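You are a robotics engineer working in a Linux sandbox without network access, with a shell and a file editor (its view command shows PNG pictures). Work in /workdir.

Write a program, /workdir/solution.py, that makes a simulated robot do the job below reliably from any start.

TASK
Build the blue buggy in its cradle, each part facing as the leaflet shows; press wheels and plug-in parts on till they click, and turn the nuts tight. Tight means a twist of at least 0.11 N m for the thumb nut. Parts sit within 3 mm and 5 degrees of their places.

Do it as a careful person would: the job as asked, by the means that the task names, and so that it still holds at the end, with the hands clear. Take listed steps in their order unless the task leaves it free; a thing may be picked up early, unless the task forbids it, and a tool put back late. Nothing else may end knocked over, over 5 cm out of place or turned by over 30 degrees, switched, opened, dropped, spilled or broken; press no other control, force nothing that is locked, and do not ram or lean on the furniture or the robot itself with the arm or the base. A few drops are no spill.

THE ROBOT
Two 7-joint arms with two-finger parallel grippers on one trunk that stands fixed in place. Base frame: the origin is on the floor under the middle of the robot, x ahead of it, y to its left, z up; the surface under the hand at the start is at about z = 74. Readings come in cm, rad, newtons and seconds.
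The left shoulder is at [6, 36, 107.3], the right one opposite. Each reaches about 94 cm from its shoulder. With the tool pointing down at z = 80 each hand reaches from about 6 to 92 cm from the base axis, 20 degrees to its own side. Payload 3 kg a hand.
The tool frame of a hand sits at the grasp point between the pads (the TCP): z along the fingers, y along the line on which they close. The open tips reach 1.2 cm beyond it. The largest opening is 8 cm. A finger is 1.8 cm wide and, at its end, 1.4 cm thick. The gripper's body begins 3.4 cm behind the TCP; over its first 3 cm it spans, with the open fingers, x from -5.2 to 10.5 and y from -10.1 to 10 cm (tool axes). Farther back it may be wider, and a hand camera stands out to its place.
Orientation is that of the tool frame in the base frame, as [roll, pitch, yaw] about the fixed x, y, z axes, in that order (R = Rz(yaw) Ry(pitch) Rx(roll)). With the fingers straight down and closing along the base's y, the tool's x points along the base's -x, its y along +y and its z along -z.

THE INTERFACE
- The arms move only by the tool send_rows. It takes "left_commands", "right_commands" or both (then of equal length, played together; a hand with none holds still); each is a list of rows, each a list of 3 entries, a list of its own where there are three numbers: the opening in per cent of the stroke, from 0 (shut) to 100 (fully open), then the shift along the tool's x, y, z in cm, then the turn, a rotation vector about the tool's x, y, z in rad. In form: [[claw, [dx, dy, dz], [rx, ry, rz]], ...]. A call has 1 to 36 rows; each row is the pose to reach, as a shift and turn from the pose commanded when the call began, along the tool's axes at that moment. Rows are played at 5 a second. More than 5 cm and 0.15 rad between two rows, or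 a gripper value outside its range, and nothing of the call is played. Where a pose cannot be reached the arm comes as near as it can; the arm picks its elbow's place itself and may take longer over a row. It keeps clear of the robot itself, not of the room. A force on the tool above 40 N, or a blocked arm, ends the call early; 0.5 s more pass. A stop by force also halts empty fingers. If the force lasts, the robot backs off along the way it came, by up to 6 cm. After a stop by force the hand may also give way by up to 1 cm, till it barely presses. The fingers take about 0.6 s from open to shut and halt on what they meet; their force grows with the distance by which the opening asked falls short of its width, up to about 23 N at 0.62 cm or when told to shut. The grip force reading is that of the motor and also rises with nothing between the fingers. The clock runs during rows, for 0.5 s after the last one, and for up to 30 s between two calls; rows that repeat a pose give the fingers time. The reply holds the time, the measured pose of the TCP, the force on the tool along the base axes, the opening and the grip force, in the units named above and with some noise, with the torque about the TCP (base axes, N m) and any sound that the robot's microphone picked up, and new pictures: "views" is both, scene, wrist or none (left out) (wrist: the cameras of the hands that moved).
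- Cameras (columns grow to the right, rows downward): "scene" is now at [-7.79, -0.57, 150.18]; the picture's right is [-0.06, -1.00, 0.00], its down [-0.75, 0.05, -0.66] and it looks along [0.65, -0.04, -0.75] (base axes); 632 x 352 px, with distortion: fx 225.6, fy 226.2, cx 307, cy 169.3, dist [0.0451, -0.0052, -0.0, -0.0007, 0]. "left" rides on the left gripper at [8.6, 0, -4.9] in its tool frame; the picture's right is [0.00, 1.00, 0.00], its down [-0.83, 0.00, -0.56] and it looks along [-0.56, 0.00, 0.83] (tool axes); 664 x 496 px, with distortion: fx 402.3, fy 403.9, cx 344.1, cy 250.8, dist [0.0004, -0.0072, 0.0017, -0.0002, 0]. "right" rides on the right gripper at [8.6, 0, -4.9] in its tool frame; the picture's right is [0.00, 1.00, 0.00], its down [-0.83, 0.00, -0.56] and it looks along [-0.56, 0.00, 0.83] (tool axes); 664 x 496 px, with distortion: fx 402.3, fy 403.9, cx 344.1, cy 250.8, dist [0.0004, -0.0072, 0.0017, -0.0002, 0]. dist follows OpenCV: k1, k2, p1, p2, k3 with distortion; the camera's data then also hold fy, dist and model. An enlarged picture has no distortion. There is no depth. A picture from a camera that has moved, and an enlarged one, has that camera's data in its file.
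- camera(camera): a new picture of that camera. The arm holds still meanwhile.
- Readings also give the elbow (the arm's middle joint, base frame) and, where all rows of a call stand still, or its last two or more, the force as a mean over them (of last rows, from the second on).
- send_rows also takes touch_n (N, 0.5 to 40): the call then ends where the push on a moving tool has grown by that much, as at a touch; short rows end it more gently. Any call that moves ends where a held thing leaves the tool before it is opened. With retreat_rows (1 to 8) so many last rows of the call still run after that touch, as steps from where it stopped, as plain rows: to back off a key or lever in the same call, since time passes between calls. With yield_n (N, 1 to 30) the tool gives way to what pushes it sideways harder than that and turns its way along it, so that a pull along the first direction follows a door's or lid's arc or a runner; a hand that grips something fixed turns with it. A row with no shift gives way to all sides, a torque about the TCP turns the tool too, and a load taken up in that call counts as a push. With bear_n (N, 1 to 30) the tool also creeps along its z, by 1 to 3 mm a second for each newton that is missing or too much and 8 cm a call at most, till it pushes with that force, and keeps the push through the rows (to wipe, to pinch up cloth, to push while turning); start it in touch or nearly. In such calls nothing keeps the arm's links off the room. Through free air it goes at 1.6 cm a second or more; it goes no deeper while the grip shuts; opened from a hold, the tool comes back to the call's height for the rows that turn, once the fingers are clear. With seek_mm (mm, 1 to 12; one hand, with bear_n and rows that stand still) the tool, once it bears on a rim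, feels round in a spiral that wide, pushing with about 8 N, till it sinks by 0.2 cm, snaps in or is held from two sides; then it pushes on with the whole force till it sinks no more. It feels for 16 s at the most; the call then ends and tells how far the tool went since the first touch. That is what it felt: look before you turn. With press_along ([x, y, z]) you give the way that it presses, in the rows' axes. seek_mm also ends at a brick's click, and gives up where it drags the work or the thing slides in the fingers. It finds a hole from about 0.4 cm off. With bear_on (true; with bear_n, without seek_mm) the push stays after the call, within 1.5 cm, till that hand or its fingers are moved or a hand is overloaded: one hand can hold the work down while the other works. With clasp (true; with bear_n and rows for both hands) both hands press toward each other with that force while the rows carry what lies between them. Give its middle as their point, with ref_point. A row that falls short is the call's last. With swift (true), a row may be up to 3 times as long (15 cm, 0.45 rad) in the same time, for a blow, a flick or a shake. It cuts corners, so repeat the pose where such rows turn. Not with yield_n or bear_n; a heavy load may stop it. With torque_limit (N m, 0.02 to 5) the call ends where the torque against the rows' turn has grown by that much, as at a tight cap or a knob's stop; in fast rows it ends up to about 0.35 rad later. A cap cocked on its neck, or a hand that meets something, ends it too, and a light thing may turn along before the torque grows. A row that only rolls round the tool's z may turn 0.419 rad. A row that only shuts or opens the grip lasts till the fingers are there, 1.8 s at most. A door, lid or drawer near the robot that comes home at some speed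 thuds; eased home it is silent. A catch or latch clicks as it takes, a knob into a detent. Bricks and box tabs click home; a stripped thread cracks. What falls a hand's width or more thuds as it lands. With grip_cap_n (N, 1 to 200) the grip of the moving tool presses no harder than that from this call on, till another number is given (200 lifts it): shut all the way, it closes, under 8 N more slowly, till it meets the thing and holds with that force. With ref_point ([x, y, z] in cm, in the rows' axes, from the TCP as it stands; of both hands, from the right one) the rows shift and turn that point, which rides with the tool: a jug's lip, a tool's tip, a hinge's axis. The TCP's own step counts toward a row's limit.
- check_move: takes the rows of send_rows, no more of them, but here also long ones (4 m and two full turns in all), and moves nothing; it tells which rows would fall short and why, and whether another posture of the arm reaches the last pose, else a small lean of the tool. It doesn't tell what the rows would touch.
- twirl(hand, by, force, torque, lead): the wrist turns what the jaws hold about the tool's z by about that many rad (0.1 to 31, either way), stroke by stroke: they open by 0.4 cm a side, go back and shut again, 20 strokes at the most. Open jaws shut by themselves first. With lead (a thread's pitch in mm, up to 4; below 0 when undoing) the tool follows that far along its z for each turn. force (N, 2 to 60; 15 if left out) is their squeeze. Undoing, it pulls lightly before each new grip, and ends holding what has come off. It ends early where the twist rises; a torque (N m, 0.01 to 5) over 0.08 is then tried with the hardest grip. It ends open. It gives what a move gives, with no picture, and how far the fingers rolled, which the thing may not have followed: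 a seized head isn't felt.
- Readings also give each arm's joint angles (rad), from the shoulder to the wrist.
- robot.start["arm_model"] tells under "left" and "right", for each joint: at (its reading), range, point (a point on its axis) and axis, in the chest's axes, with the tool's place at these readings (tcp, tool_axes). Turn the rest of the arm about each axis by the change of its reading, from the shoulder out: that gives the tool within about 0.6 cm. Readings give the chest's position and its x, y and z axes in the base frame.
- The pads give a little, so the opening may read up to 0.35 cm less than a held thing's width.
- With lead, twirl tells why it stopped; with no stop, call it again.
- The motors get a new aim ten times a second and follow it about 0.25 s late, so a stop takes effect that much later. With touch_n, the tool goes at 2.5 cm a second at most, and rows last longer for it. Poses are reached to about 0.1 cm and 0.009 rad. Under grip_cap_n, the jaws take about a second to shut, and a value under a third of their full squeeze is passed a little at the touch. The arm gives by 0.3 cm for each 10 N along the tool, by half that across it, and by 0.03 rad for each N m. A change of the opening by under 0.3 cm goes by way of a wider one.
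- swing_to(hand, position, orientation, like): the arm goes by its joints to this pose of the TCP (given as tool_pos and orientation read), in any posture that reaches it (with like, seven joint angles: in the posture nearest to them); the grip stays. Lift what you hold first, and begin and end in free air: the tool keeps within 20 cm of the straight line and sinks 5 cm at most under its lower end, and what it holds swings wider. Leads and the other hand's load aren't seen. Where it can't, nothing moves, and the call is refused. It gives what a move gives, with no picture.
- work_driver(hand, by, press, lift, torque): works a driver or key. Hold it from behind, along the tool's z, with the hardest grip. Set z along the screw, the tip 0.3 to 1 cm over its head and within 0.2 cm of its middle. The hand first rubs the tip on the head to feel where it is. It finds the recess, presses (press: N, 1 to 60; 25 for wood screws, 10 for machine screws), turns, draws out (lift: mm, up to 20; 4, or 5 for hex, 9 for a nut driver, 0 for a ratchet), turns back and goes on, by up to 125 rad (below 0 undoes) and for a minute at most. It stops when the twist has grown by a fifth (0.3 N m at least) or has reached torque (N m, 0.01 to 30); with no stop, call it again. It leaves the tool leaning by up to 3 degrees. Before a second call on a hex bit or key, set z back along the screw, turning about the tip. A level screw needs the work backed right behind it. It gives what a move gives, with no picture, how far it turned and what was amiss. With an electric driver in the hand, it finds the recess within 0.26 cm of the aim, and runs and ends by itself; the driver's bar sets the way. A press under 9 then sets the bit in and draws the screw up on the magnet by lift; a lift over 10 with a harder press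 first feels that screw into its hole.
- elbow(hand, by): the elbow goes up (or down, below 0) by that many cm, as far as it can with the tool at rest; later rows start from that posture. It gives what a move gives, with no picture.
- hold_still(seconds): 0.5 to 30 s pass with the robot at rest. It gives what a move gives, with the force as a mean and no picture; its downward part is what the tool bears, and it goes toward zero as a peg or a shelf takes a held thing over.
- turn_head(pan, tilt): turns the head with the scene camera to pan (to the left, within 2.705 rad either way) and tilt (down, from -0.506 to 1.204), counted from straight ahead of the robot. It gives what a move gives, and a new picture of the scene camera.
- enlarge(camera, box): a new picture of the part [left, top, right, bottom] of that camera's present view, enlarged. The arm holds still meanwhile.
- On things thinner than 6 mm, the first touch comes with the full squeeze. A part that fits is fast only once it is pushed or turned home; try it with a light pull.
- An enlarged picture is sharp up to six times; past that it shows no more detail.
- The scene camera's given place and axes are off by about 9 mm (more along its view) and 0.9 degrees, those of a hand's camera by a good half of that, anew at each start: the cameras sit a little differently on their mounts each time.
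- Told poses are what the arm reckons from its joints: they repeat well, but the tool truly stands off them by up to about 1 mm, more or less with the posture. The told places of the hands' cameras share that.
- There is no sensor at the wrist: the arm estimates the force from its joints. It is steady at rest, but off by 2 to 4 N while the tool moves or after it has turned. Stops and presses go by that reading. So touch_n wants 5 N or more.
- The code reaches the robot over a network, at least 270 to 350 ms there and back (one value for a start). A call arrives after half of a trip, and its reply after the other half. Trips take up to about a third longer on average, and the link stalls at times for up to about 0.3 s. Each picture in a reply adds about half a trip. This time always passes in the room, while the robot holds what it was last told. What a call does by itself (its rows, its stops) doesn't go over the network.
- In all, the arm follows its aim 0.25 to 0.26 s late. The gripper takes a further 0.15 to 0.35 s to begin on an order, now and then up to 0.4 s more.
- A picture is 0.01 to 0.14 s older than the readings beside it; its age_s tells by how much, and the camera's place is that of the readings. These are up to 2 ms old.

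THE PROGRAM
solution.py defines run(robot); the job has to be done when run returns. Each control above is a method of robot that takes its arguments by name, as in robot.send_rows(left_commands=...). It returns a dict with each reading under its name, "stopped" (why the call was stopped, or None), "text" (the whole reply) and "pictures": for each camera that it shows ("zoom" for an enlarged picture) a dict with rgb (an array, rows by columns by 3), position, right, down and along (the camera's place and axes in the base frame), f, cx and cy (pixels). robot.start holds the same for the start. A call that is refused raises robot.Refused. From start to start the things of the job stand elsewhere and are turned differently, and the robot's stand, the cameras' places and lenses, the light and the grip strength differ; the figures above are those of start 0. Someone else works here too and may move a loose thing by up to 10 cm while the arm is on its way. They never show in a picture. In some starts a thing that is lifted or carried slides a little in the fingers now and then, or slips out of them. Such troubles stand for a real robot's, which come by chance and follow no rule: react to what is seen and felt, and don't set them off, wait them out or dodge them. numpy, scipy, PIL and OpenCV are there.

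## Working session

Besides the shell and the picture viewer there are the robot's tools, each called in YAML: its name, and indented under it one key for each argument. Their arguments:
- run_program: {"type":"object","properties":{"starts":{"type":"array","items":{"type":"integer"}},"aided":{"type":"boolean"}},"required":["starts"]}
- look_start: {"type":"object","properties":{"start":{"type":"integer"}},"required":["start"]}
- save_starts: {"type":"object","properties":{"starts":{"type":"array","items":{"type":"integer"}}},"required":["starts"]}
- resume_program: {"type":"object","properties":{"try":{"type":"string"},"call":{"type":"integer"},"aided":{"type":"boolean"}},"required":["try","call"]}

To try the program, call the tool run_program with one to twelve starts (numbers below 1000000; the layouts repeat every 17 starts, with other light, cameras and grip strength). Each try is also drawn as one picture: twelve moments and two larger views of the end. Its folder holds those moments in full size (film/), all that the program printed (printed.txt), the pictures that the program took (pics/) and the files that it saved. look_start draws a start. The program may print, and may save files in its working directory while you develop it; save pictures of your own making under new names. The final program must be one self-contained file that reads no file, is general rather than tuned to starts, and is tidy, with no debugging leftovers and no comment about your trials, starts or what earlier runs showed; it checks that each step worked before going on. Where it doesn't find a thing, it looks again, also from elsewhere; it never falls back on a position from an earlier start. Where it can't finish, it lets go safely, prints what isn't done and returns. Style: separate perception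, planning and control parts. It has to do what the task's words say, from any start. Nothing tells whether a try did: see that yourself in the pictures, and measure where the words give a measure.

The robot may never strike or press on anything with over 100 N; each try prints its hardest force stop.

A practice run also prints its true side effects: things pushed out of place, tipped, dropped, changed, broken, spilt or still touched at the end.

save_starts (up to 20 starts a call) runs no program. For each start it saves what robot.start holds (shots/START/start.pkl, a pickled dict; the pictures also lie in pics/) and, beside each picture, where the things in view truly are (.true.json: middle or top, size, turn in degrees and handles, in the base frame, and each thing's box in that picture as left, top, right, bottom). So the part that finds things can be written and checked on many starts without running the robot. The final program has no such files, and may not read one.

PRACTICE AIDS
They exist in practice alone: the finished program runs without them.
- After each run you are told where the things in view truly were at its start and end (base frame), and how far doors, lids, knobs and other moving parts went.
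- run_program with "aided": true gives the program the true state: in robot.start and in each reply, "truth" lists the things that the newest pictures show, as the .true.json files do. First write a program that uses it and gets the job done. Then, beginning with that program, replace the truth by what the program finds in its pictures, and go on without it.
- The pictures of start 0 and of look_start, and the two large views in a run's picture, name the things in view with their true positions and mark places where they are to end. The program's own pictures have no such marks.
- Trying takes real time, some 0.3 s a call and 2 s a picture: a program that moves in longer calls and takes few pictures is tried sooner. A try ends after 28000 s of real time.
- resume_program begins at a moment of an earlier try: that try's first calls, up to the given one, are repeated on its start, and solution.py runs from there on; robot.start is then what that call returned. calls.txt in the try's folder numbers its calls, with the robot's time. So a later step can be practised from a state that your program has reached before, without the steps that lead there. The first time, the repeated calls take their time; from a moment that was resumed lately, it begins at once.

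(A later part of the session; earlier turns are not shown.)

run_program:
  starts: [35,56,41,42,43,64,48,66,47,46]
  aided: true

```text
start 35: the program ran to its end; ended at 1152 s after 429 calls; force stops 0; side effects: none; picture: runs/030_start35/film.png
truly, at the start (base frame, cm): drive motor middle [36.6, 19.4, 76.9], turned 5.0 degrees; drive motor middle [36.6, -7.3, 76.9], turned 175.0 degrees; buggy battery middle [29.6, 29.9, 77.4], turned -105.0 degrees; deck spacer middle [54.5, 17.1, 77.7], turned 63.0 degrees; deck spacer middle [41.1, 14.4, 77.7], turned 11.0 degrees; deck spacer middle [62.6, 38.9, 75.9], turned -91.0 degrees; deck spacer middle [57.7, 30.0, 77.7], turned -70.0 degrees; upper deck middle [50.0, -9.0, 77.4], turned -90.0 degrees; drive wheel middle [50.6, 24.2, 76.5], turned 2.0 degrees; drive wheel middle [35.1, -21.0, 76.5], turned 98.0 degrees; thumb nut middle [58.6, 44.4, 74.6], turned -143.0 degrees; thumb nut middle [57.8, 16.6, 76.4], turned 165.0 degrees; thumb nut middle [38.7, 28.3, 76.4], turned -128.0 degrees; thumb nut middle [54.3, 38.7, 76.4], turned 165.0 degrees; computer board middle [25.0, -12.9, 76.1], turned 20.0 degrees; driver board middle [35.7, -31.5, 75.1], turned 160.0 degrees
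truly, at the end (base frame, cm): upper deck middle [42.9, 6.1, 82.2], turned -91.0 degrees; drive wheel middle [40.1, 0.6, 79.5], turned -1.0 degrees; drive wheel middle [40.3, 11.8, 79.5], turned -2.0 degrees; thumb nut middle [37.1, 2.6, 83.2], turned 144.0 degrees; thumb nut middle [48.8, 9.6, 83.2], turned 116.0 degrees; thumb nut middle [37.3, 9.8, 83.2], turned 179.0 degrees; thumb nut middle [48.7, 2.4, 83.2], turned 117.0 degrees; computer board middle [43.9, 6.1, 84.1], turned -91.0 degrees; driver board middle [43.5, 6.1, 85.7], turned -91.0 degrees; range finder middle [37.0, 6.2, 84.0], turned -91.0 degrees; light bar middle [42.8, 1.9, 83.4], turned 89.0 degrees; light bar middle [43.0, 10.3, 83.4], turned 89.0 degrees
The buggy is built.

start 56: the program ran to its end; ended at 1394 s after 535 calls; force stops 0; side effects: none; picture: runs/030_start56/film.png
truly, at the start (base frame, cm): drive motor middle [36.6, 19.4, 76.9], turned 5.0 degrees; drive motor middle [36.6, -7.4, 76.9], turned 175.0 degrees; buggy battery middle [47.2, 17.6, 77.4], turned 25.0 degrees; deck spacer middle [31.6, 6.0, 77.7], turned 165.0 degrees; deck spacer middle [48.6, 25.7, 77.7], turned 148.0 degrees; deck spacer middle [50.4, 38.7, 77.7], turned 82.0 degrees; deck spacer middle [56.8, 13.6, 77.7], turned 6.0 degrees; upper deck middle [51.2, -7.4, 77.4], turned 94.0 degrees; drive wheel middle [33.2, 42.2, 75.3], turned -179.0 degrees; drive wheel middle [29.2, -23.7, 76.5], turned -174.0 degrees; thumb nut middle [29.3, 29.6, 76.4], turned -1.0 degrees; thumb nut middle [41.1, 34.4, 76.4], turned 160.0 degrees; thumb nut middle [47.1, 46.8, 74.6], turned 148.0 degrees; thumb nut middle [26.4, 11.7, 74.6], turned 157.0 degrees; computer board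 middle [42.6, -23.2, 76.8], turned 10.0 degrees; driver board middle [56.3, 7.5, 76.9], turned 130.0 degrees
truly, at the end (base frame, cm): upper deck middle [42.9, 6.0, 82.2], turned -90.0 degrees; drive wheel middle [40.1, 0.4, 79.5], turned 0.0 degrees; drive wheel middle [40.1, 11.6, 79.5], turned -180.0 degrees; thumb nut middle [37.1, 9.6, 83.2], turned -14.0 degrees; thumb nut middle [37.1, 2.4, 83.2], turned 132.0 degrees; thumb nut middle [48.7, 9.6, 83.2], turned 59.0 degrees; thumb nut middle [48.7, 2.4, 83.2], turned 160.0 degrees; computer board middle [43.9, 6.0, 84.1], turned -90.0 degrees; driver board middle [43.5, 6.0, 85.7], turned -90.0 degrees; range finder middle [37.0, 6.0, 84.0], turned -90.0 degrees; light bar middle [42.9, 10.2, 83.4], turned 90.0 degrees; light bar middle [42.9, 1.8, 83.4], turned 90.0 degrees
The buggy is built.

start 41: the program ran to its end; ended at 1291 s after 478 calls; force stops 0; side effects: none; picture: runs/030_start41/film.png
truly, at the start (base frame, cm): drive motor middle [41.6, 19.4, 76.9], turned 5.0 degrees; drive motor middle [41.6, -7.4, 76.9], turned 175.0 degrees; buggy battery middle [35.7, 41.8, 77.0], turned 16.0 degrees; deck spacer middle [45.2, 15.0, 77.7], turned -158.0 degrees; deck spacer middle [36.8, 10.2, 77.7], turned -123.0 degrees; deck spacer middle [40.2, 33.1, 77.7], turned 125.0 degrees; deck spacer middle [52.4, 34.0, 77.7], turned -15.0 degrees; upper deck middle [57.3, -6.2, 77.4], turned 89.0 degrees; drive wheel middle [60.2, 39.4, 76.5], turned -93.0 degrees; drive wheel middle [63.2, -20.9, 76.5], turned 151.0 degrees; thumb nut middle [47.7, 42.3, 74.6], turned 161.0 degrees; thumb nut middle [61.7, 3.5, 76.4], turned 2.0 degrees; thumb nut middle [66.2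, 44.8, 74.6], turned -174.0 degrees; thumb nut middle [34.4, 22.8, 76.4], turned 27.0 degrees; computer board middle [60.1, -30.5, 76.1], turned 83.0 degrees; driver board middle [50.4, -34.6, 75.1], turned 77.0 degrees
truly, at the end (base frame, cm): drive motor middle [47.4, 10.2, 79.5], turned 81.0 degrees; deck spacer middle [53.7, 2.4, 80.3], turned -158.0 degrees; deck spacer middle [42.2, 9.7, 80.3], turned 96.0 degrees; deck spacer middle [53.8, 9.6, 80.3], turned -6.0 degrees; upper deck middle [47.9, 6.1, 82.2], turned -91.0 degrees; drive wheel middle [45.0, 0.5, 79.5], turned 179.0 degrees; drive wheel middle [45.3, 11.7, 79.5], turned 179.0 degrees; thumb nut middle [53.7, 2.4, 83.2], turned 7.0 degrees; thumb nut middle [42.1, 2.6, 83.2], turned 70.0 degrees; thumb nut middle [53.8, 9.6, 83.2], turned 105.0 degrees; thumb nut middle [42.2, 9.8, 83.2], turned -7.0 degrees; computer board middle [48.9, 6.1, 84.1], turned -91.0 degrees; driver board middle [48.5, 6.1, 85.7], turned -91.0 degrees; range finder middle [42.0, 6.1, 84.0], turned -91.0 degrees; light bar middle [47.9, 1.9, 83.4], turned -91.0 degrees; light bar middle [48.0, 10.3, 83.4], turned 89.0 degrees
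The buggy is built.

start 42: the program ran to its end; ended at 1536 s after 575 calls; force stops 0; side effects: none; picture: runs/030_start42/film.png
truly, at the start (base frame, cm): drive motor middle [41.6, 9.4, 76.9], turned 5.0 degrees; drive motor middle [41.6, -17.3, 76.9], turned 175.0 degrees; buggy battery middle [37.2, -12.3, 77.4], turned 93.0 degrees; deck spacer middle [32.2, 29.0, 75.9], turned -49.0 degrees; deck spacer middle [50.0, 27.9, 77.7], turned 26.0 degrees; deck spacer middle [69.1, 24.1, 75.9], turned 127.0 degrees; deck spacer middle [57.3, 12.2, 77.7], turned 107.0 degrees; upper deck middle [55.0, -19.0, 77.4], turned -90.0 degrees; drive wheel middle [39.2, 32.1, 75.3], turned 122.0 degrees; drive wheel middle [35.2, -1.7, 76.5], turned 147.0 degrees; thumb nut middle [52.5, 33.3, 74.6], turned -31.0 degrees; thumb nut middle [62.2, -1.2, 76.4], turned -174.0 degrees; thumb nut middle [31.6, 6.7, 74.9], turned 90.0 degrees; thumb nut middle [31.5, 14.8, 74.9], turned -96.0 degrees; computer board middle [40.9, -24.5, 76.8], turned 125.0 degrees; driver board middle [41.7, -42.5, 75.1], turned 45.0 degrees
truly, at the end (base frame, cm): drive motor middle [47.2, -8.0, 79.5], turned 96.0 degrees; deck spacer middle [42.0, -7.4, 80.3], turned -177.0 degrees; deck spacer middle [53.7, -7.6, 80.3], turned 86.0 degrees; upper deck middle [47.9, -3.9, 82.2], turned -92.0 degrees; drive wheel middle [45.3, 1.8, 79.5], turned 178.0 degrees; drive wheel middle [45.0, -9.4, 79.5], turned -2.0 degrees; thumb nut middle [42.3, -0.1, 83.2], turned -67.0 degrees; thumb nut middle [53.6, -7.7, 83.2], turned 7.0 degrees; thumb nut middle [42.0, -7.3, 83.2], turned 74.0 degrees; thumb nut middle [53.8, -0.5, 83.2], turned -83.0 degrees;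 computer board middle [48.9, -3.9, 84.1], turned -92.0 degrees; driver board middle [48.5, -3.9, 85.7], turned -92.0 degrees; range finder middle [42.0, -3.7, 84.0], turned -92.0 degrees; light bar middle [48.1, 0.3, 83.4], turned -92.0 degrees; light bar middle [47.8, -8.1, 83.4], turned -92.0 degrees
The buggy is built.

start 43: the program ran to its end; ended at 1733 s after 669 calls; force stops 0; side effects: none; picture: runs/030_start43/film.png
truly, at the start (base frame, cm): drive motor middle [51.6, 24.4, 76.9], turned 5.0 degrees; drive motor middle [51.6, -2.3, 76.9], turned 175.0 degrees; buggy battery middle [59.8, 37.1, 77.4], turned -50.0 degrees; deck spacer middle [48.8, 15.6, 77.7], turned 148.0 degrees; deck spacer middle [62.3, 47.0, 74.6], turned -180.0 degrees; deck spacer middle [49.5, 28.0, 77.7], turned 111.0 degrees; deck spacer middle [64.8, 29.0, 77.7], turned -42.0 degrees; upper deck middle [64.8, -9.3, 77.4], turned -26.0 degrees; drive wheel middle [57.0, 48.4, 74.7], turned -83.0 degrees; drive wheel middle [45.4, -13.2, 76.5], turned -148.0 degrees; thumb nut middle [80.2, 35.9, 74.6], turned 131.0 degrees; thumb nut middle [49.2, 33.2, 76.4], turned -145.0 degrees; thumb nut middle [65.9, 44.4, 76.4], turned -109.0 degrees; thumb nut middle [69.0, 8.5, 76.4], turned 34.0 degrees; computer board middle [58.0, -28.0, 75.0], turned 152.0 degrees; driver board middle [44.2, 2.0, 76.9], turned -27.0 degrees
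truly, at the end (base frame, cm): drive motor middle [57.4, 15.2, 79.5], turned 80.0 degrees; drive motor middle [57.2, 7.0, 79.5], turned 98.0 degrees; buggy battery middle [58.0, 11.1, 80.0], turned -91.0 degrees; deck spacer middle [52.3, 14.8, 80.3], turned -38.0 degrees; deck spacer middle [52.2, 7.6, 80.3], turned 157.0 degrees; deck spacer middle [63.9, 14.7, 80.3], turned 129.0 degrees; deck spacer middle [63.8, 7.4, 80.3], turned -78.0 degrees; upper deck middle [58.1, 11.1, 82.2], turned -91.0 degrees; drive wheel middle [55.1, 5.6, 79.5], turned -1.0 degrees; drive wheel middle [55.4, 16.8, 79.5], turned -155.0 degrees; thumb nut middle [52.3, 14.8, 83.2], turned 119.0 degrees; thumb nut middle [63.9, 14.6, 83.2], turned 175.0 degrees; thumb nut middle [63.8, 7.4, 83.2], turned 171.0 degrees; thumb nut middle [52.2, 7.6, 83.2], turned -109.0 degrees; computer board middle [59.1, 11.0, 84.1], turned -91.0 degrees; driver board middle [58.7, 11.1, 85.7], turned -91.0 degrees
The buggy is built.

start 64: the program ran to its end; ended at 1316 s after 496 calls; force stops 0; side effects: none; picture: runs/030_start64/film.png
truly, at the start (base frame, cm): drive motor middle [36.6, 4.4, 76.9], turned 5.0 degrees; drive motor middle [36.6, -22.3, 76.9], turned 175.0 degrees; buggy battery middle [36.5, 27.8, 76.8], turned 1.0 degrees; deck spacer middle [54.5, 22.8, 77.7], turned 77.0 degrees; deck spacer middle [39.7, 9.6, 77.7], turned 162.0 degrees; deck spacer middle [39.4, 16.0, 77.7], turned 12.0 degrees; deck spacer middle [54.0, -13.5, 77.7], turned 167.0 degrees; upper deck middle [42.5, -33.8, 77.4], turned 149.0 degrees; drive wheel middle [59.8, 23.5, 76.5], turned 87.0 degrees; drive wheel middle [28.2, -35.6, 76.5], turned -2.0 degrees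; thumb nut middle [45.6, 28.2, 74.6], turned 64.0 degrees; thumb nut middle [26.1, 18.9, 74.6], turned -95.0 degrees; thumb nut middle [26.2, 5.8, 74.6], turned 160.0 degrees; thumb nut middle [26.1, -5.7, 74.6], turned -92.0 degrees; computer board middle [42.0, -47.2, 75.0], turned -90.0 degrees; driver board middle [60.1, -36.9, 76.9], turned -128.0 degrees
truly, at the end (base frame, cm): drive motor middle [42.3, -13.1, 79.5], turned 98.0 degrees; deck spacer middle [37.1, -12.5, 80.3], turned 101.0 degrees; deck spacer middle [48.7, -12.6, 80.3], turned -67.0 degrees; deck spacer middle [37.2, -5.3, 80.3], turned 139.0 degrees; upper deck middle [43.0, -9.0, 82.2], turned -91.0 degrees; drive wheel middle [40.3, -3.3, 79.5], turned 179.0 degrees; drive wheel middle [40.1, -14.5, 79.5], turned -1.0 degrees; thumb nut middle [37.3, -5.3, 83.2], turned 11.0 degrees; thumb nut middle [37.1, -12.5, 83.2], turned 158.0 degrees; thumb nut middle [48.7, -12.7, 83.2], turned 145.0 degrees; thumb nut middle [48.9, -5.5, 83.2], turned -164.0 degrees; computer board middle [44.0, -9.0, 84.1], turned -91.0 degrees; driver board middle [43.6, -9.0, 85.7], turned -91.0 degrees; range finder middle [37.1, -8.9, 84.0], turned -90.0 degrees; light bar middle [43.1, -4.8, 83.4], turned -91.0 degrees; light bar middle [43.0, -13.2, 83.4], turned 89.0 degrees
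The buggy is built.

start 48: the program ran to its end; ended at 1183 s after 447 calls; force stops 0; side effects: none; picture: runs/030_start48/film.png
truly, at the start (base frame, cm): drive motor middle [36.6, 19.4, 76.9], turned 5.0 degrees; drive motor middle [36.6, -7.4, 76.9], turned 175.0 degrees; buggy battery middle [29.8, 5.9, 77.4], turned 1.0 degrees; deck spacer middle [44.8, 14.3, 77.7], turned -97.0 degrees; deck spacer middle [52.7, -2.2, 77.7], turned -81.0 degrees; deck spacer middle [50.4, 28.6, 77.7], turned 21.0 degrees; deck spacer middle [27.3, 33.5, 75.9], turned 92.0 degrees; upper deck middle [50.0, -9.0, 77.4], turned -90.0 degrees; drive wheel middle [49.7, 43.4, 74.7], turned 159.0 degrees; drive wheel middle [26.9, -22.3, 75.6], turned 116.0 degrees; thumb nut middle [54.4, 11.2, 76.4], turned 128.0 degrees; thumb nut middle [33.1, 14.4, 76.4], turned 126.0 degrees; thumb nut middle [34.1, 29.7, 76.4], turned 28.0 degrees; thumb nut middle [35.4, 39.9, 76.4], turned 48.0 degrees; computer board middle [58.6, -23.7, 76.8], turned -135.0 degrees; driver board middle [42.1, -30.6, 75.3], turned 167.0 degrees
truly, at the end (base frame, cm): drive motor middle [42.4, 10.3, 79.5], turned 81.0 degrees; deck spacer middle [48.9, 9.6, 80.3], turned -142.0 degrees; deck spacer middle [48.7, 2.4, 80.3], turned -88.0 degrees; deck spacer middle [37.3, 9.9, 80.3], turned 13.0 degrees; upper deck middle [43.0, 6.2, 82.2], turned -91.0 degrees; drive wheel middle [40.4, 11.8, 79.5], turned -1.0 degrees; drive wheel middle [40.1, 0.6, 79.5], turned 179.0 degrees; thumb nut middle [37.3, 9.8, 83.2], turned -152.0 degrees; thumb nut middle [48.8, 2.4, 83.2], turned 141.0 degrees; thumb nut middle [37.2, 2.7, 83.2], turned -43.0 degrees; thumb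 nut middle [48.9, 9.6, 83.2], turned -63.0 degrees; computer board middle [44.0, 6.2, 84.1], turned -91.0 degrees; driver board middle [43.6, 6.2, 85.7], turned -91.0 degrees; range finder middle [37.1, 6.3, 84.0], turned -91.0 degrees; light bar middle [42.9, 2.0, 83.4], turned 89.0 degrees; light bar middle [43.1, 10.4, 83.4], turned -91.0 degrees
The buggy is built.

start 66: the program ran to its end; ended at 1252 s after 462 calls; force stops 0; side effects: none; picture: runs/030_start66/film.png
truly, at the start (base frame, cm): drive motor middle [41.6, 14.4, 76.9], turned 5.0 degrees; drive motor middle [41.6, -12.4, 76.9], turned 175.0 degrees; buggy battery middle [47.6, 34.5, 77.4], turned 98.0 degrees; deck spacer middle [30.7, 12.6, 75.9], turned 92.0 degrees; deck spacer middle [53.5, 38.8, 75.9], turned 61.0 degrees; deck spacer middle [62.1, 18.9, 77.7], turned 3.0 degrees; deck spacer middle [31.9, 8.7, 75.9], turned -175.0 degrees; upper deck middle [56.1, -14.2, 77.4], turned -90.0 degrees; drive wheel middle [46.1, 22.0, 76.5], turned 130.0 degrees; drive wheel middle [33.9, -32.3, 76.5], turned 75.0 degrees; thumb nut middle [63.3, 10.7, 76.4], turned -128.0 degrees; thumb nut middle [70.8, 35.3, 74.6], turned 34.0 degrees; thumb nut middle [47.6, 13.3, 76.4], turned 73.0 degrees; thumb nut middle [41.1, 8.6, 76.4], turned -1.0 degrees; computer board middle [63.4, -30.3, 76.8], turned 70.0 degrees; driver board middle [47.3, -26.0, 76.9], turned 149.0 degrees
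truly, at the end (base frame, cm): drive motor middle [47.5, 5.2, 79.5], turned 80.0 degrees; drive motor middle [47.3, -3.0, 79.5], turned 97.0 degrees; deck spacer middle [53.9, 4.6, 80.3], turned -25.0 degrees; deck spacer middle [53.8, -2.6, 80.3], turned -27.0 degrees; deck spacer middle [42.3, 4.8, 80.3], turned -162.0 degrees; upper deck middle [48.0, 1.1, 82.2], turned -91.0 degrees; drive wheel middle [45.1, -4.4, 79.5], turned 179.0 degrees; drive wheel middle [45.4, 6.8, 79.5], turned -2.0 degrees; thumb nut middle [42.3, 4.8, 83.2], turned -126.0 degrees; thumb nut middle [53.9, 4.6, 83.2], turned -51.0 degrees; thumb nut middle [42.2, -2.4, 83.2], turned 54.0 degrees; thumb nut middle [53.8, -2.6, 83.2], turned -115.0 degrees; computer board middle [49.0, 1.1, 84.1], turned -91.0 degrees; driver board middle [48.6, 1.1, 85.7], turned -91.0 degrees; range finder middle [42.1, 1.2, 84.0], turned -91.0 degrees; light bar middle [48.1, 5.3, 83.4], turned 89.0 degrees
The buggy is built.

start 47: the program ran to its end; ended at 1227 s after 452 calls; force stops 0; side effects: none; picture: runs/030_start47/film.png
truly, at the start (base frame, cm): drive motor middle [36.6, 4.4, 76.9], turned 5.0 degrees; drive motor middle [36.6, -22.3, 76.9], turned 175.0 degrees; buggy battery middle [36.5, 27.8, 76.8], turned 1.0 degrees; deck spacer middle [54.5, 22.8, 77.7], turned 77.0 degrees; deck spacer middle [39.7, 9.6, 77.7], turned 162.0 degrees; deck spacer middle [39.4, 16.0, 77.7], turned 12.0 degrees; deck spacer middle [54.0, -13.5, 77.7], turned 167.0 degrees; upper deck middle [42.5, -33.8, 77.4], turned 149.0 degrees; drive wheel middle [59.8, 23.5, 76.5], turned 87.0 degrees; drive wheel middle [28.2, -35.6, 76.5], turned -2.0 degrees; thumb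 nut middle [45.6, 28.2, 74.6], turned 64.0 degrees; thumb nut middle [26.1, 18.9, 74.6], turned -95.0 degrees; thumb nut middle [26.2, 5.8, 74.6], turned 160.0 degrees; thumb nut middle [26.1, -5.7, 74.6], turned -92.0 degrees; computer board middle [42.0, -47.2, 75.0], turned -90.0 degrees; driver board middle [60.1, -36.9, 76.9], turned -128.0 degrees
truly, at the end (base frame, cm): drive motor middle [42.3, -13.1, 79.5], turned 98.0 degrees; deck spacer middle [48.8, -12.6, 80.3], turned 54.0 degrees; deck spacer middle [37.2, -12.6, 80.3], turned 63.0 degrees; deck spacer middle [37.2, -5.4, 80.3], turned -167.0 degrees; upper deck middle [43.0, -9.0, 82.2], turned -90.0 degrees; drive wheel middle [40.2, -3.4, 79.5], turned 179.0 degrees; drive wheel middle [40.2, -14.6, 79.5], turned 0.0 degrees; thumb nut middle [37.2, -5.4, 83.2], turned 11.0 degrees; thumb nut middle [37.2, -12.6, 83.2], turned -19.0 degrees; thumb nut middle [48.8, -12.6, 83.2], turned 144.0 degrees; thumb nut middle [48.8, -5.4, 83.2], turned -165.0 degrees; computer board middle [44.0, -9.0, 84.1], turned -90.0 degrees; driver board middle [43.6, -9.0, 85.7], turned -90.0 degrees; range finder middle [37.1, -8.9, 84.0], turned -90.0 degrees; light bar middle [43.0, -4.8, 83.4], turned -90.0 degrees; light bar middle [43.0, -13.2, 83.4], turned 90.0 degrees
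The buggy is built.

start 46: the program ran to its end; ended at 1208 s after 437 calls; force stops 0; side effects: none; picture: runs/030_start46/film.png
truly, at the start (base frame, cm): drive motor middle [46.6, 9.4, 76.9], turned 5.0 degrees; drive motor middle [46.6, -17.3, 76.9], turned 175.0 degrees; buggy battery middle [70.4, 35.0, 75.6], turned -165.0 degrees; deck spacer middle [38.6, 23.3, 77.7], turned -162.0 degrees; deck spacer middle [36.0, 8.1, 75.9], turned 147.0 degrees; deck spacer middle [38.6, 13.8, 77.7], turned -76.0 degrees; deck spacer middle [64.6, -9.2, 77.7], turned 18.0 degrees; upper deck middle [60.0, -19.0, 77.4], turned -90.0 degrees; drive wheel middle [46.4, 34.3, 74.7], turned -40.0 degrees; drive wheel middle [65.6, -39.8, 75.4], turned -108.0 degrees; thumb nut middle [51.7, 27.7, 76.4], turned -65.0 degrees; thumb nut middle [59.2, 33.7, 74.6], turned -64.0 degrees; thumb nut middle [40.5, -1.6, 76.4], turned -15.0 degrees; thumb nut middle [66.0, -5.8, 76.4], turned 100.0 degrees; computer board middle [40.7, -39.4, 76.3], turned -42.0 degrees; driver board middle [60.1, -28.7, 76.9], turned -70.0 degrees
truly, at the end (base frame, cm): drive motor middle [52.4, 0.2, 79.5], turned 81.0 degrees; drive motor middle [52.2, -8.0, 79.5], turned 97.0 degrees; deck spacer middle [47.2, -7.4, 80.3], turned -116.0 degrees; deck spacer middle [58.7, -7.6, 80.3], turned 142.0 degrees; deck spacer middle [47.3, -0.2, 80.3], turned -73.0 degrees; deck spacer middle [58.9, -0.4, 80.3], turned -29.0 degrees; upper deck middle [53.0, -3.9, 82.2], turned -91.0 degrees; drive wheel middle [50.3, 1.8, 79.5], turned 179.0 degrees; drive wheel middle [50.1, -9.4, 79.5], turned 179.0 degrees; thumb nut middle [58.9, -0.4, 83.2], turned -126.0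 degrees; thumb nut middle [47.1, -7.4, 83.2], turned -112.0 degrees; thumb nut middle [47.3, -0.2, 83.2], turned -15.0 degrees; thumb nut middle [58.7, -7.6, 83.2], turned -59.0 degrees; computer board middle [54.0, -3.9, 84.1], turned -91.0 degrees; driver board middle [53.6, -3.9, 85.7], turned -91.0 degrees; range finder middle [47.1, -3.8, 84.0], turned -91.0 degrees
The buggy is built.
```

```bash
cd /workdir; python dev/lg.py 30 | cut -c1-220 | head -150; grep -c pop runs/030_*/log.txt
```

```text
== 35 L1
155 318s buggy 0.00 [-0.04 -0.07 0.07] [0. 0.1 -0.3] True
157 321s buggy 0.00 [-0.04 -0.07 0.07] [0. 0.1 -0.3] True
338 950s PLAN computer [25.1 -13. 76. ] [-90 0 102] q0.88 | l lean45 w6.6 c2.5 | r lean0 w4.2 c0.0 [1. 0.] HANDOVER 4s
406 1102s held [-0.03 0.05 -0.06] [0.1 -3.1 -0.2] q [0.77 0.83]
429 1152s END real 2226s cpu 111s
== 41 L7
33 88s confirm False motor [41.8 -9.4 79. ] [85 -43 -171] q0.86 err[-3.3 5.05 2.05] [-0.21 -2.45 1.67] [47.5 -105.5 102.4] q [-0.13 0.19]
33 88s TROUBLE the motor does not lie as it did
41 103s forgot motor [41.8 -9.4 79. ] [85 -43 -171] q0.00 err[-3.3 5.05 2.05]
77 174s examine battery [35.7 41.7 77. ] [-5 -17 -72] q0.87 err[0.03 -0.11 -0.01] 2 moved 0.44 0.02
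174 376s SEEK [0.1 -0.05 -1.28] [-0.2 -1.2 0.3]
369 1038s held [-0.18 -0.01 0.09] [1.5 2.8 -0.6] q [0.69 0.74] err [0.01 -0.02 0.02]
380 1063s PLAN driver [50.4 -34.6 75.1] [180 0 -13] q1.00 | l lean34 w3.4 c1.9 | r lean22 w1.6 c0.4 [0.6 0. ] HANDOVER 1s
437 1193s seated strip [0. -0.05 -0.1 ] [0.8 0.1 -0. ] q0.60
438 1196s PLAN strip [41.5 44.2 74.8] [0 0 98] q0.74 | l lean11 w1.2 c0.6 | l lean11 w1.2 c0.0 SPOT 7s
447 1222s send_rows stopped in row 3 (left hand): the held thing left the tool F [-5.8, -1.6, -0.5]
447 1222s TROUBLE the strip slipped in the fingers
478 1290s END real 2395s cpu 122s
== 42 L8
88 194s swing_to stopped (left hand): the held thing left the tool F [-0.8, 3.8, 1.1]
88 194s TROUBLE the spacer slipped in the fingers
106 239s examine spacer [80.8 11.3 74.6] [90 0 88] q0.55 err[11.74 -12.77 -1.29] 2 moved 1.42 1.57
118 278s SEEK [0.52 0.36 -0.16] [-0.3 0.5 -2.5]
118 278s push False [0.5 0.28 3.59] [-0.4 0.4 -2.4] dF [-0.5 -5.9 5.9]
122 301s SEEK [0.47 0.35 -0.09] [-0.1 0.1 -1.1]
122 301s push False [0.53 0.22 3.71] [-0.3 0.1 -0.6] dF [-5.5 -5. 9. ]
158 374s SEEK [-0.07 -0.26 -5. ] [0.1 -0.5 0.8]
162 380s PLAN None | - | - SPOT 42s
162 380s TROUBLE no hand can get at the spacer
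173 429s examine spacer [81.3 11.3 74.6] [90 0 88] q0.55 err[27.55 7.88 -1.82] 2 moved 0.51 0.00
187 453s stock: missing ['spacer'] chassis [48.09 -3.96 78.41]
207 500s PLAN spacer [53.8 3.5 76.3] [-90 0 -179] q0.98 | l lean22 w1.2 c1.7 | l lean68 w1.2 c3.2 [-5.8 3.6] 5s
316 850s PLAN nut [31.4 14.8 74.9] [2 90 176] q1.00 | l lean45 w2.0 c2.7 | l lean23 w2.0 c1.8 SPOT 9s
333 896s examine nut [51. 13.3 76.3] [0 0 -150] q1.12 err[0.09 0.07 -0.07] 2 moved 0.39 0.39
575 1535s END real 2948s cpu 211s
== 43 L9
33 86s confirm False motor [53.4 -3.5 77.9] [-98 43 -13] q0.86 err[-7.11 -4.3 0.97] [2.21 -1.75 1.46] [81.8 27.8 -42.7] q [-0.1 0.18]
33 86s TROUBLE the motor does not lie as it did
41 101s forgot motor [53.4 -3.5 77.9] [-98 43 -13] q0.00 err[-7.11 -4.3 0.97]
131 273s held [0.04 0.01 -0.2 ] [0.1 -4.5 -0. ] q [0.54 0.66] err [0.02 -0.06 0.04]
135 285s SEEK [-0.1 -0.01 -2.17] [-0.3 -0.8 0. ]
139 290s PLAN driver [44.2 2. 76.9] [0 0 63] q0.87 | r lean0 w1.6 c0.0 | r lean0 w1.6 c0.0 SPOT 16s
152 331s PLAN wheel [57. 48.4 74.6] [0 0 36] q1.01 | l lean0 w5.8 c0.2 | l lean0 w5.8 c0.0 SPOT 16s
175 395s held [0.12 0.04 -0.28] [0.6 0.3 1.3] q [0.63 0.72] err [-0.1 -0.11 0.11]
181 407s seated spacer [-0.02 -0.16 0.46] [-1.1 0.1 -0. ] q0.88
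193 432s TROUBLE the deck slipped in the fingers
208 466s swing_to stopped (left hand): the held thing left the tool F [-0.3, 0.6, 1.0]
208 466s TROUBLE the deck slipped in the fingers
233 522s TROUBLE the deck slipped in the fingers
237 527s held [-0. 0.01 0.44] [-0.1 -1.5 0.2] q [0.31 0.71] err [0.04 -0.02 0.05]
257 568s examine deck [62.5 -11.4 77.4] [0 0 -30] q1.08 err[0.08 -0.12 -0.03] 2 moved 0.53 0.04
669 1733s END real 2991s cpu 189s
== 46 L12
314 942s confirm False wheel [47.9 35.7 77. ] [146 2 -176] q1.13 err[7.4 -1.33 2.35] [1.56 0.93 3.76] [-3. 171.5 53.1] q [-0.09 0.33]
314 942s TROUBLE the wheel does not lie as it did
322 958s forgot wheel [47.9 35.7 77. ] [146 2 -176] q0.00 err[7.4 -1.33 2.35]
402 1132s seated strip [-0. -0.04 -0.09] [1.6 -0.1 0.1] q0.58
403 1135s PLAN strip [39. 3.2 76.5] [0 0 -13] q0.90 | l lean0 w1.2 c0.1 | l lean0 w1.2 c0.0 SPOT 2s
437 1208s END real 2247s cpu 100s
== 47 L13
259 744s PLAN nut [26. 19. 74.5] [0 0 -125] q0.93 | r lean11 w2.0 c1.4 | r lean11 w2.0 c0.3 SPOT 2s
319 936s held [-0. 0.07 0.37] [-0.4 0.1 0.2] q [0.17 1.02] err [-0.05 0.06 0.04]
326 952s PLAN wheel [28.1 -35.6 76.4] [0 0 124] q1.08 | r lean56 w5.8 c4.6 | r lean36 w5.8 c1.6 [-2.81 -4.9 ] 2s
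365 1032s held [-0.01 0.06 0.23] [0.1 -0.4 0.3] q [0.63 0.89] err [0.03 0.06 -0.03]
376 1055s PLAN sensor [50.7 -48.1 74.8] [177 90 95] q0.94 | r lean0 w4.4 c0.8 | r lean0 w4.4 c0.8 SPOT 6s
393 1098s PLAN sensor [49.3 -25.6 76.6] [179 90 -173] q0.95 | l lean45 w4.4 c2.6 | r lean0 w1.5 c0.8 [-5.7 0. ] HANDOVER 2s
405 1127s held [0.15 -0. -0.22] [-0.3 -2.7 0.2] q [0.83 0.91]
452 1227s END real 2343s cpu 115s
== 48 L14
223 577s PLAN nut [35.5 40. 76.3] [0 0 -154] q1.02 | l lean0 w2.0 c3.4 | l lean0 w2.0 c0.3 [5.8 3.6] 1s
257 709s PLAN nut [54.5 11.2 76.3] [0 0 80] q0.96 | l lean11 w2.0 c0.6 | l lean11 w2.0 c0.5 SPOT 2s
365 992s PLAN driver [42.1 -30.6 75.3] [-37 0 -103] q0.77 | l lean0 w1.6 c1.9 | l lean37 w1.6 c1.5 SPOT 21s
447 1182s END real 2274s cpu 129s
== 56 L5
139 283s PLAN deck [51.2 -7.4 77.3] [0 0 -176] q0.97 | r lean0 w3.8 c0.6 | r lean0 w3.8 c1.9 SPOT 1s
275 761s PLAN nut [29.3 29.6 76.3] [0 0 58] q0.97 | l lean34 w2.0 c1.5 | l lean34 w2.0 c1.0 SPOT 4s
375 1046s swing_to stopped (right hand): the held thing left the tool heard: thud F [1.9, -0.8, -0.4]
375 1046s TROUBLE the computer slipped in the fingers
410 1130s swing_to stopped (right hand): the held thing left the tool heard: thud F [1.2, -0.4, -0.9]
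410 1130s TROUBLE the driver slipped in the fingers
430 1172s SEEK [0.03 -0.05 -0.46] [0. 0.4 0.1] heard: snap
457 1226s confirm False strip [64.5 33.9 74.7] [0 0 -134] q0.90 [0. 0. 0.] [0. 0. 0.] q [0.39 0.42]
457 1226s TROUBLE the strip does not lie as it did
472 1260s confirm False strip [64.3 34. 75. ] [28 -2 45] q0.80 [-0.34 0.31 0.37] [28.4 -32.6 174. ] q [0.5 0.63]
472 1260s TROUBLE the strip does not lie as it did
506 1331s confirm False strip [64.4 33.9 74.7] [0 0 46] q0.85 [0. 0. 0.] [0. 0. 0.] q [0.45 0.48]
506 1331s TROUBLE the strip does not lie as it did
518 1354s PLAN strip [64.4 34. 74.7] [0 0 46] q0.80 | l lean23 w5.6 c3.5 | l lean22 w5.6 c1.4 [0. -4.2] 1s
535 1394s END real 2511s cpu 117s
== 64 L13
35 96s TROUBLE the fingers closed to 0.0 cm on the motor
43 111s forgot motor [36.7 4.4 76.9] [0 0 0] q0.00 err[-5.54 5.37 -0.03]
61 151s PLAN motor [42.3 -1. 76.8] [0 0 -4] q0.97 | r lean0 w6.4 c0.7 | r lean0 w6.4 c0.5 SPOT 6s
141 319s SEEK [0.1 -0.11 -4.98] [0.4 -0.5 0.3]
293 815s PLAN nut [26.1 18.9 74.5] [0 0 -139] q0.86 | l lean22 w2.0 c1.3 | l lean23 w2.0 c0.6 SPOT 3s
363 1026s PLAN wheel [28.2 -35.6 76.4] [0 0 48] q1.02 | r lean56 w5.8 c4.6 | r lean37 w5.8 c1.6 [-2.81 -4.9 ] 2s
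405 1115s send_rows stopped in row 16 (right hand): TOUCH heard: snap, pop F [-0.6, 0.4, 0.7]
421 1144s PLAN sensor [50.8 -48.1 74.8] [178 90 95] q0.96 | r lean0 w4.4 c1.1 | r lean0 w4.4 c0.8 SPOT 6s
438 1187s PLAN sensor [49.4 -25.7 76.6] [-178 90 -171] q0.93 | l lean45 w4.4 c2.7 | r lean0 w1.5 c0.8 [-5.7 0. ] HANDOVER 2s
496 1316s END real 2377s cpu 127s
== 66 L15
37 96s TROUBLE the fingers closed to 0.0 cm on the motor
46 113s forgot motor [41.7 -12.4 76.9] [-180 0 0] q0.00 err[-2.73 4.33 -0.01]
277 766s PLAN nut [41.1 8.6 76.3] [0 0 -18] q1.04 | r lean23 w2.0 c0.8 | r lean23 w2.0 c0.9 SPOT 3s
427 1171s PLAN strip [65.8 37.8 74.7] [0 0 86] q0.85 | l lean0 w1.2 c0.1 | l lean0 w1.2 c0.0 SPOT 7s
437 1196s held [-0.03 -0.03 -0.28] [-0.1 -2.8 -0.4] q [0.64 0.76]
462 1251s END real 2400s cpu 114s
runs/030_start35/log.txt:0
runs/030_start41/log.txt:0
runs/030_start42/log.txt:1
runs/030_start43/log.txt:1
runs/030_start46/log.txt:0
runs/030_start47/log.txt:0
runs/030_start48/log.txt:0
runs/030_start56/log.txt:0
runs/030_start64/log.txt:1
runs/030_start66/log.txt:0
```

```bash
cd /workdir && for k in 42 43 64; do echo == $k; grep -n -B6 -A14 pop runs/030_start$k/log.txt | cut -c1-200; done
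```

```text
== 42
226-493 1359s confirm True driver [41.7 -42.4 75.1] [0 0 135] q0.85 err[-0. 0.05 -0.03] [0.1 0.01 0.02] [-0. -0. 0.3] q [1.05 1.05]
227-495 1364s gap 1.56 23.9
228-498 1370s held [-0.04 0.03 -0.12] [0.3 0.1 -0.1] q [0.69 0.72] err [-0.04 -0.02 0.06]
229-498 1370s buggy 0.70 [-0.03 0.04 0.11] [0. -0.1 -1.2] True
230-500 1372s held [-0.02 -0.01 -0.03] [0.1 -0. 0.1] q [0.67 0.69] err [-0.02 -0.03 0.01]
231-500 1372s buggy 0.74 [-0.04 0.04 0.11] [0. -0.1 -1.4] True
232:501 1378s send_rows None heard: snap, pop F [-2.7, -1.9, 7.5]
233-501 1378s push True [-0.03 0.02 0.01] [-0. -0.1 -0.2] dF [4.5 1.9 11.9]
234-504 1382s buggy 0.75 [-0.08 0.05 0.09] [0. -0.1 -1.4] True
235-504 1382s seated driver [0.03 0.01 0.05] [0.1 -0.1 -0.3] q0.91
236-509 1397s send_rows stopped in row 7 (right hand): TOUCH heard: snap F [0.6, -0.4, 0.0]
237-512 1400s buggy 0.79 [-0.11 0.09 0.11] [0. 0.1 -1.8] True
238-512 1400s seated computer [0.04 0. -0.02] [-0.7 -0.6 0. ] q0.67
239-517 1409s examine sensor [61.3 -41. 74.8] [-177 -90 -84] q1.08 2 moved 0.12 0.00
240-517 1409s PLAN sensor [61.3 -41. 74.8] [-177 -90 -84] q1.08 | r lean22 w4.4 c1.4 | l lean45 w1.5 c1.7 [-5.7 0. ] HANDOVER 2s
241-520 1416s confirm True sensor [61.3 -41. 74.8] [-174 -90 -87] q1.08 [-0. -0.04 0.02] [-0. -0. -0.1] q [1.08 1.07]
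242-522 1422s gap 4.34 24.1
243-526 1430s held [-0.02 -0.03 -0.02] [-0.2 0.9 -0. ] q [1.03 1.06]
244-530 1442s gap 1.43 24.2
245-535 1454s held [0.03 0.02 -0.02] [-0.2 -0.1 0.2] q [0.88 0.89]
246-535 1454s buggy 0.83 [0.04 0.08 0.12] [0. -0.1 -1.9] True
== 43
241-543 1450s confirm True driver [47.1 -4.1 76.9] [0 0 32] q1.03 err[-0.01 -0.01 0.04] [-0.01 -0.02 0.01] [0.1 -0.1 0. ] q [1.1 1.09]
242-545 1456s gap 1.53 45.4
243-549 1461s held [-0.03 -0.03 -0.06] [0.1 0.4 0. ] q [0.87 0.88] err [0.07 0.03 -0.02]
244-549 1461s buggy 0.66 [-0.06 0.01 0.09] [0. 0. -0.7] True
245-551 1464s held [-0.02 0.01 -0.05] [-0.1 0.3 -0. ] q [0.9 0.9] err [0.05 -0.03 0.01]
246-551 1464s buggy 0.67 [-0.05 0.03 0.11] [0. 0. -0.7] True
247:552 1469s send_rows None heard: snap, pop F [-1.1, -1.2, 7.9]
248-552 1469s push True [0.07 -0.02 -0.01] [0.3 -0.2 -0. ] dF [-1.1 -1.3 7.7]
249-555 1474s buggy 0.73 [-0.07 0.02 0.11] [0. 0. -0.6] True
250-555 1474s seated driver [0.03 -0.02 0.01] [0.1 -0.3 -0.1] q0.97
251-561 1491s send_rows stopped in row 7 (left hand): TOUCH heard: snap F [-0.2, -0.1, -0.1]
252-564 1494s buggy 0.69 [0. -0.02 0.17] [0.1 0.1 -0.7] True
253-564 1494s seated computer [0.08 -0.02 -0.04] [-0. 0. 0.1] q0.64
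254-570 1508s examine sensor [78.2 -15.6 74.8] [75 -90 162] q1.12 2 moved 0.10 0.00
255-570 1508s PLAN sensor [78.2 -15.6 74.8] [75 -90 162] q1.12 | r lean0 w2.9 c0.6 | r lean0 w2.9 c0.3 SPOT 16s
256-573 1531s confirm True sensor [78.2 -15.6 74.8] [86 -90 151] q1.12 [-0.04 -0.05 0.01] [-0. -0. -0.] q [1.13 1.13]
257-575 1536s gap 2.79 45.1
258-579 1542s held [-0. -0.05 0.08] [2.2 1.2 -0.5] q [0.89 0.97]
259-580 1546s send_rows stopped in row 9 (right hand): TOUCH F [0.3, 0.3, -0.3]
260-587 1557s examine sensor [47. -5.7 76.6] [99 -90 -163] q1.11 2 moved 0.29 0.04
261-587 1557s PLAN sensor [47. -5.7 76.6] [99 -90 -163] q1.11 | l lean23 w4.4 c1.6 | l lean68 w4.4 c2.2 SPOT 1s
== 64
195-397 1097s confirm True driver [60.1 -36.9 76.9] [0 0 -38] q0.93 err[0.01 0.01 0.05] [-0.01 0.02 0.01] [-0. -0. 0.1] q [0.96 0.95]
196-399 1103s gap 1.54 22.1
197-402 1106s held [-0.06 -0.02 -0.11] [0.1 0.4 -0.3] q [0.74 0.74] err [0.09 0.03 0.04]
198-402 1106s buggy 0.69 [-0.08 0.14 0.08] [0. 0.1 -1.1] True
199-404 1109s held [0.01 0.04 0.01] [-0.1 0. 0.1] q [0.74 0.74] err [0. 0.04 0.08]
200-404 1109s buggy 0.71 [-0.08 0.15 0.08] [0. 0. -1.] True
201:405 1115s send_rows stopped in row 16 (right hand): TOUCH heard: snap, pop F [-0.6, 0.4, 0.7]
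202-405 1115s push True [0.02 -0. -0.01] [-0. -0.3 0.1] dF [-0.6 2.1 -1.5]
203-408 1118s buggy 0.73 [-0.07 0.12 0.05] [-0. 0.1 -1.1] True
204-408 1118s seated driver [-0. 0.02 0.02] [0.1 -0.3 0.4] q0.86
205-413 1130s send_rows stopped in row 6 (right hand): TOUCH heard: snap F [1.0, -0.4, 0.0]
206-416 1134s buggy 0.76 [-0.08 0.14 0.07] [-0. 0.1 -1.1] True
207-416 1134s seated computer [0.03 0. -0.04] [-0.3 -0.1 -0.4] q0.66
208-421 1144s examine sensor [50.8 -48.1 74.8] [178 90 95] q0.96 2 moved 0.07 0.01
209-421 1144s PLAN sensor [50.8 -48.1 74.8] [178 90 95] q0.96 | r lean0 w4.4 c1.1 | r lean0 w4.4 c0.8 SPOT 6s
210-424 1159s confirm True sensor [50.8 -48.1 74.8] [179 90 96] q0.96 [0.03 -0.01 0. ] [0.1 0. 0.1] q [0.94 0.92]
211-426 1165s gap 4.33 21.5
212-430 1171s held [-0.02 0.02 -0.09] [0.2 1.1 -0. ] q [0.89 0.94]
213-438 1187s examine sensor [49.4 -25.7 76.6] [-178 90 -171] q0.93 2 moved 0.08 0.03
214-438 1187s PLAN sensor [49.4 -25.7 76.6] [-178 90 -171] q0.93 | l lean45 w4.4 c2.7 | r lean0 w1.5 c0.8 [-5.7 0. ] HANDOVER 2s
215-443 1200s confirm True sensor [49.4 -25.7 76.6] [179 90 -173] q0.93 [0.01 -0.05 -0. ] [-0. 0.1 0.3] q [0.89 0.88]
```

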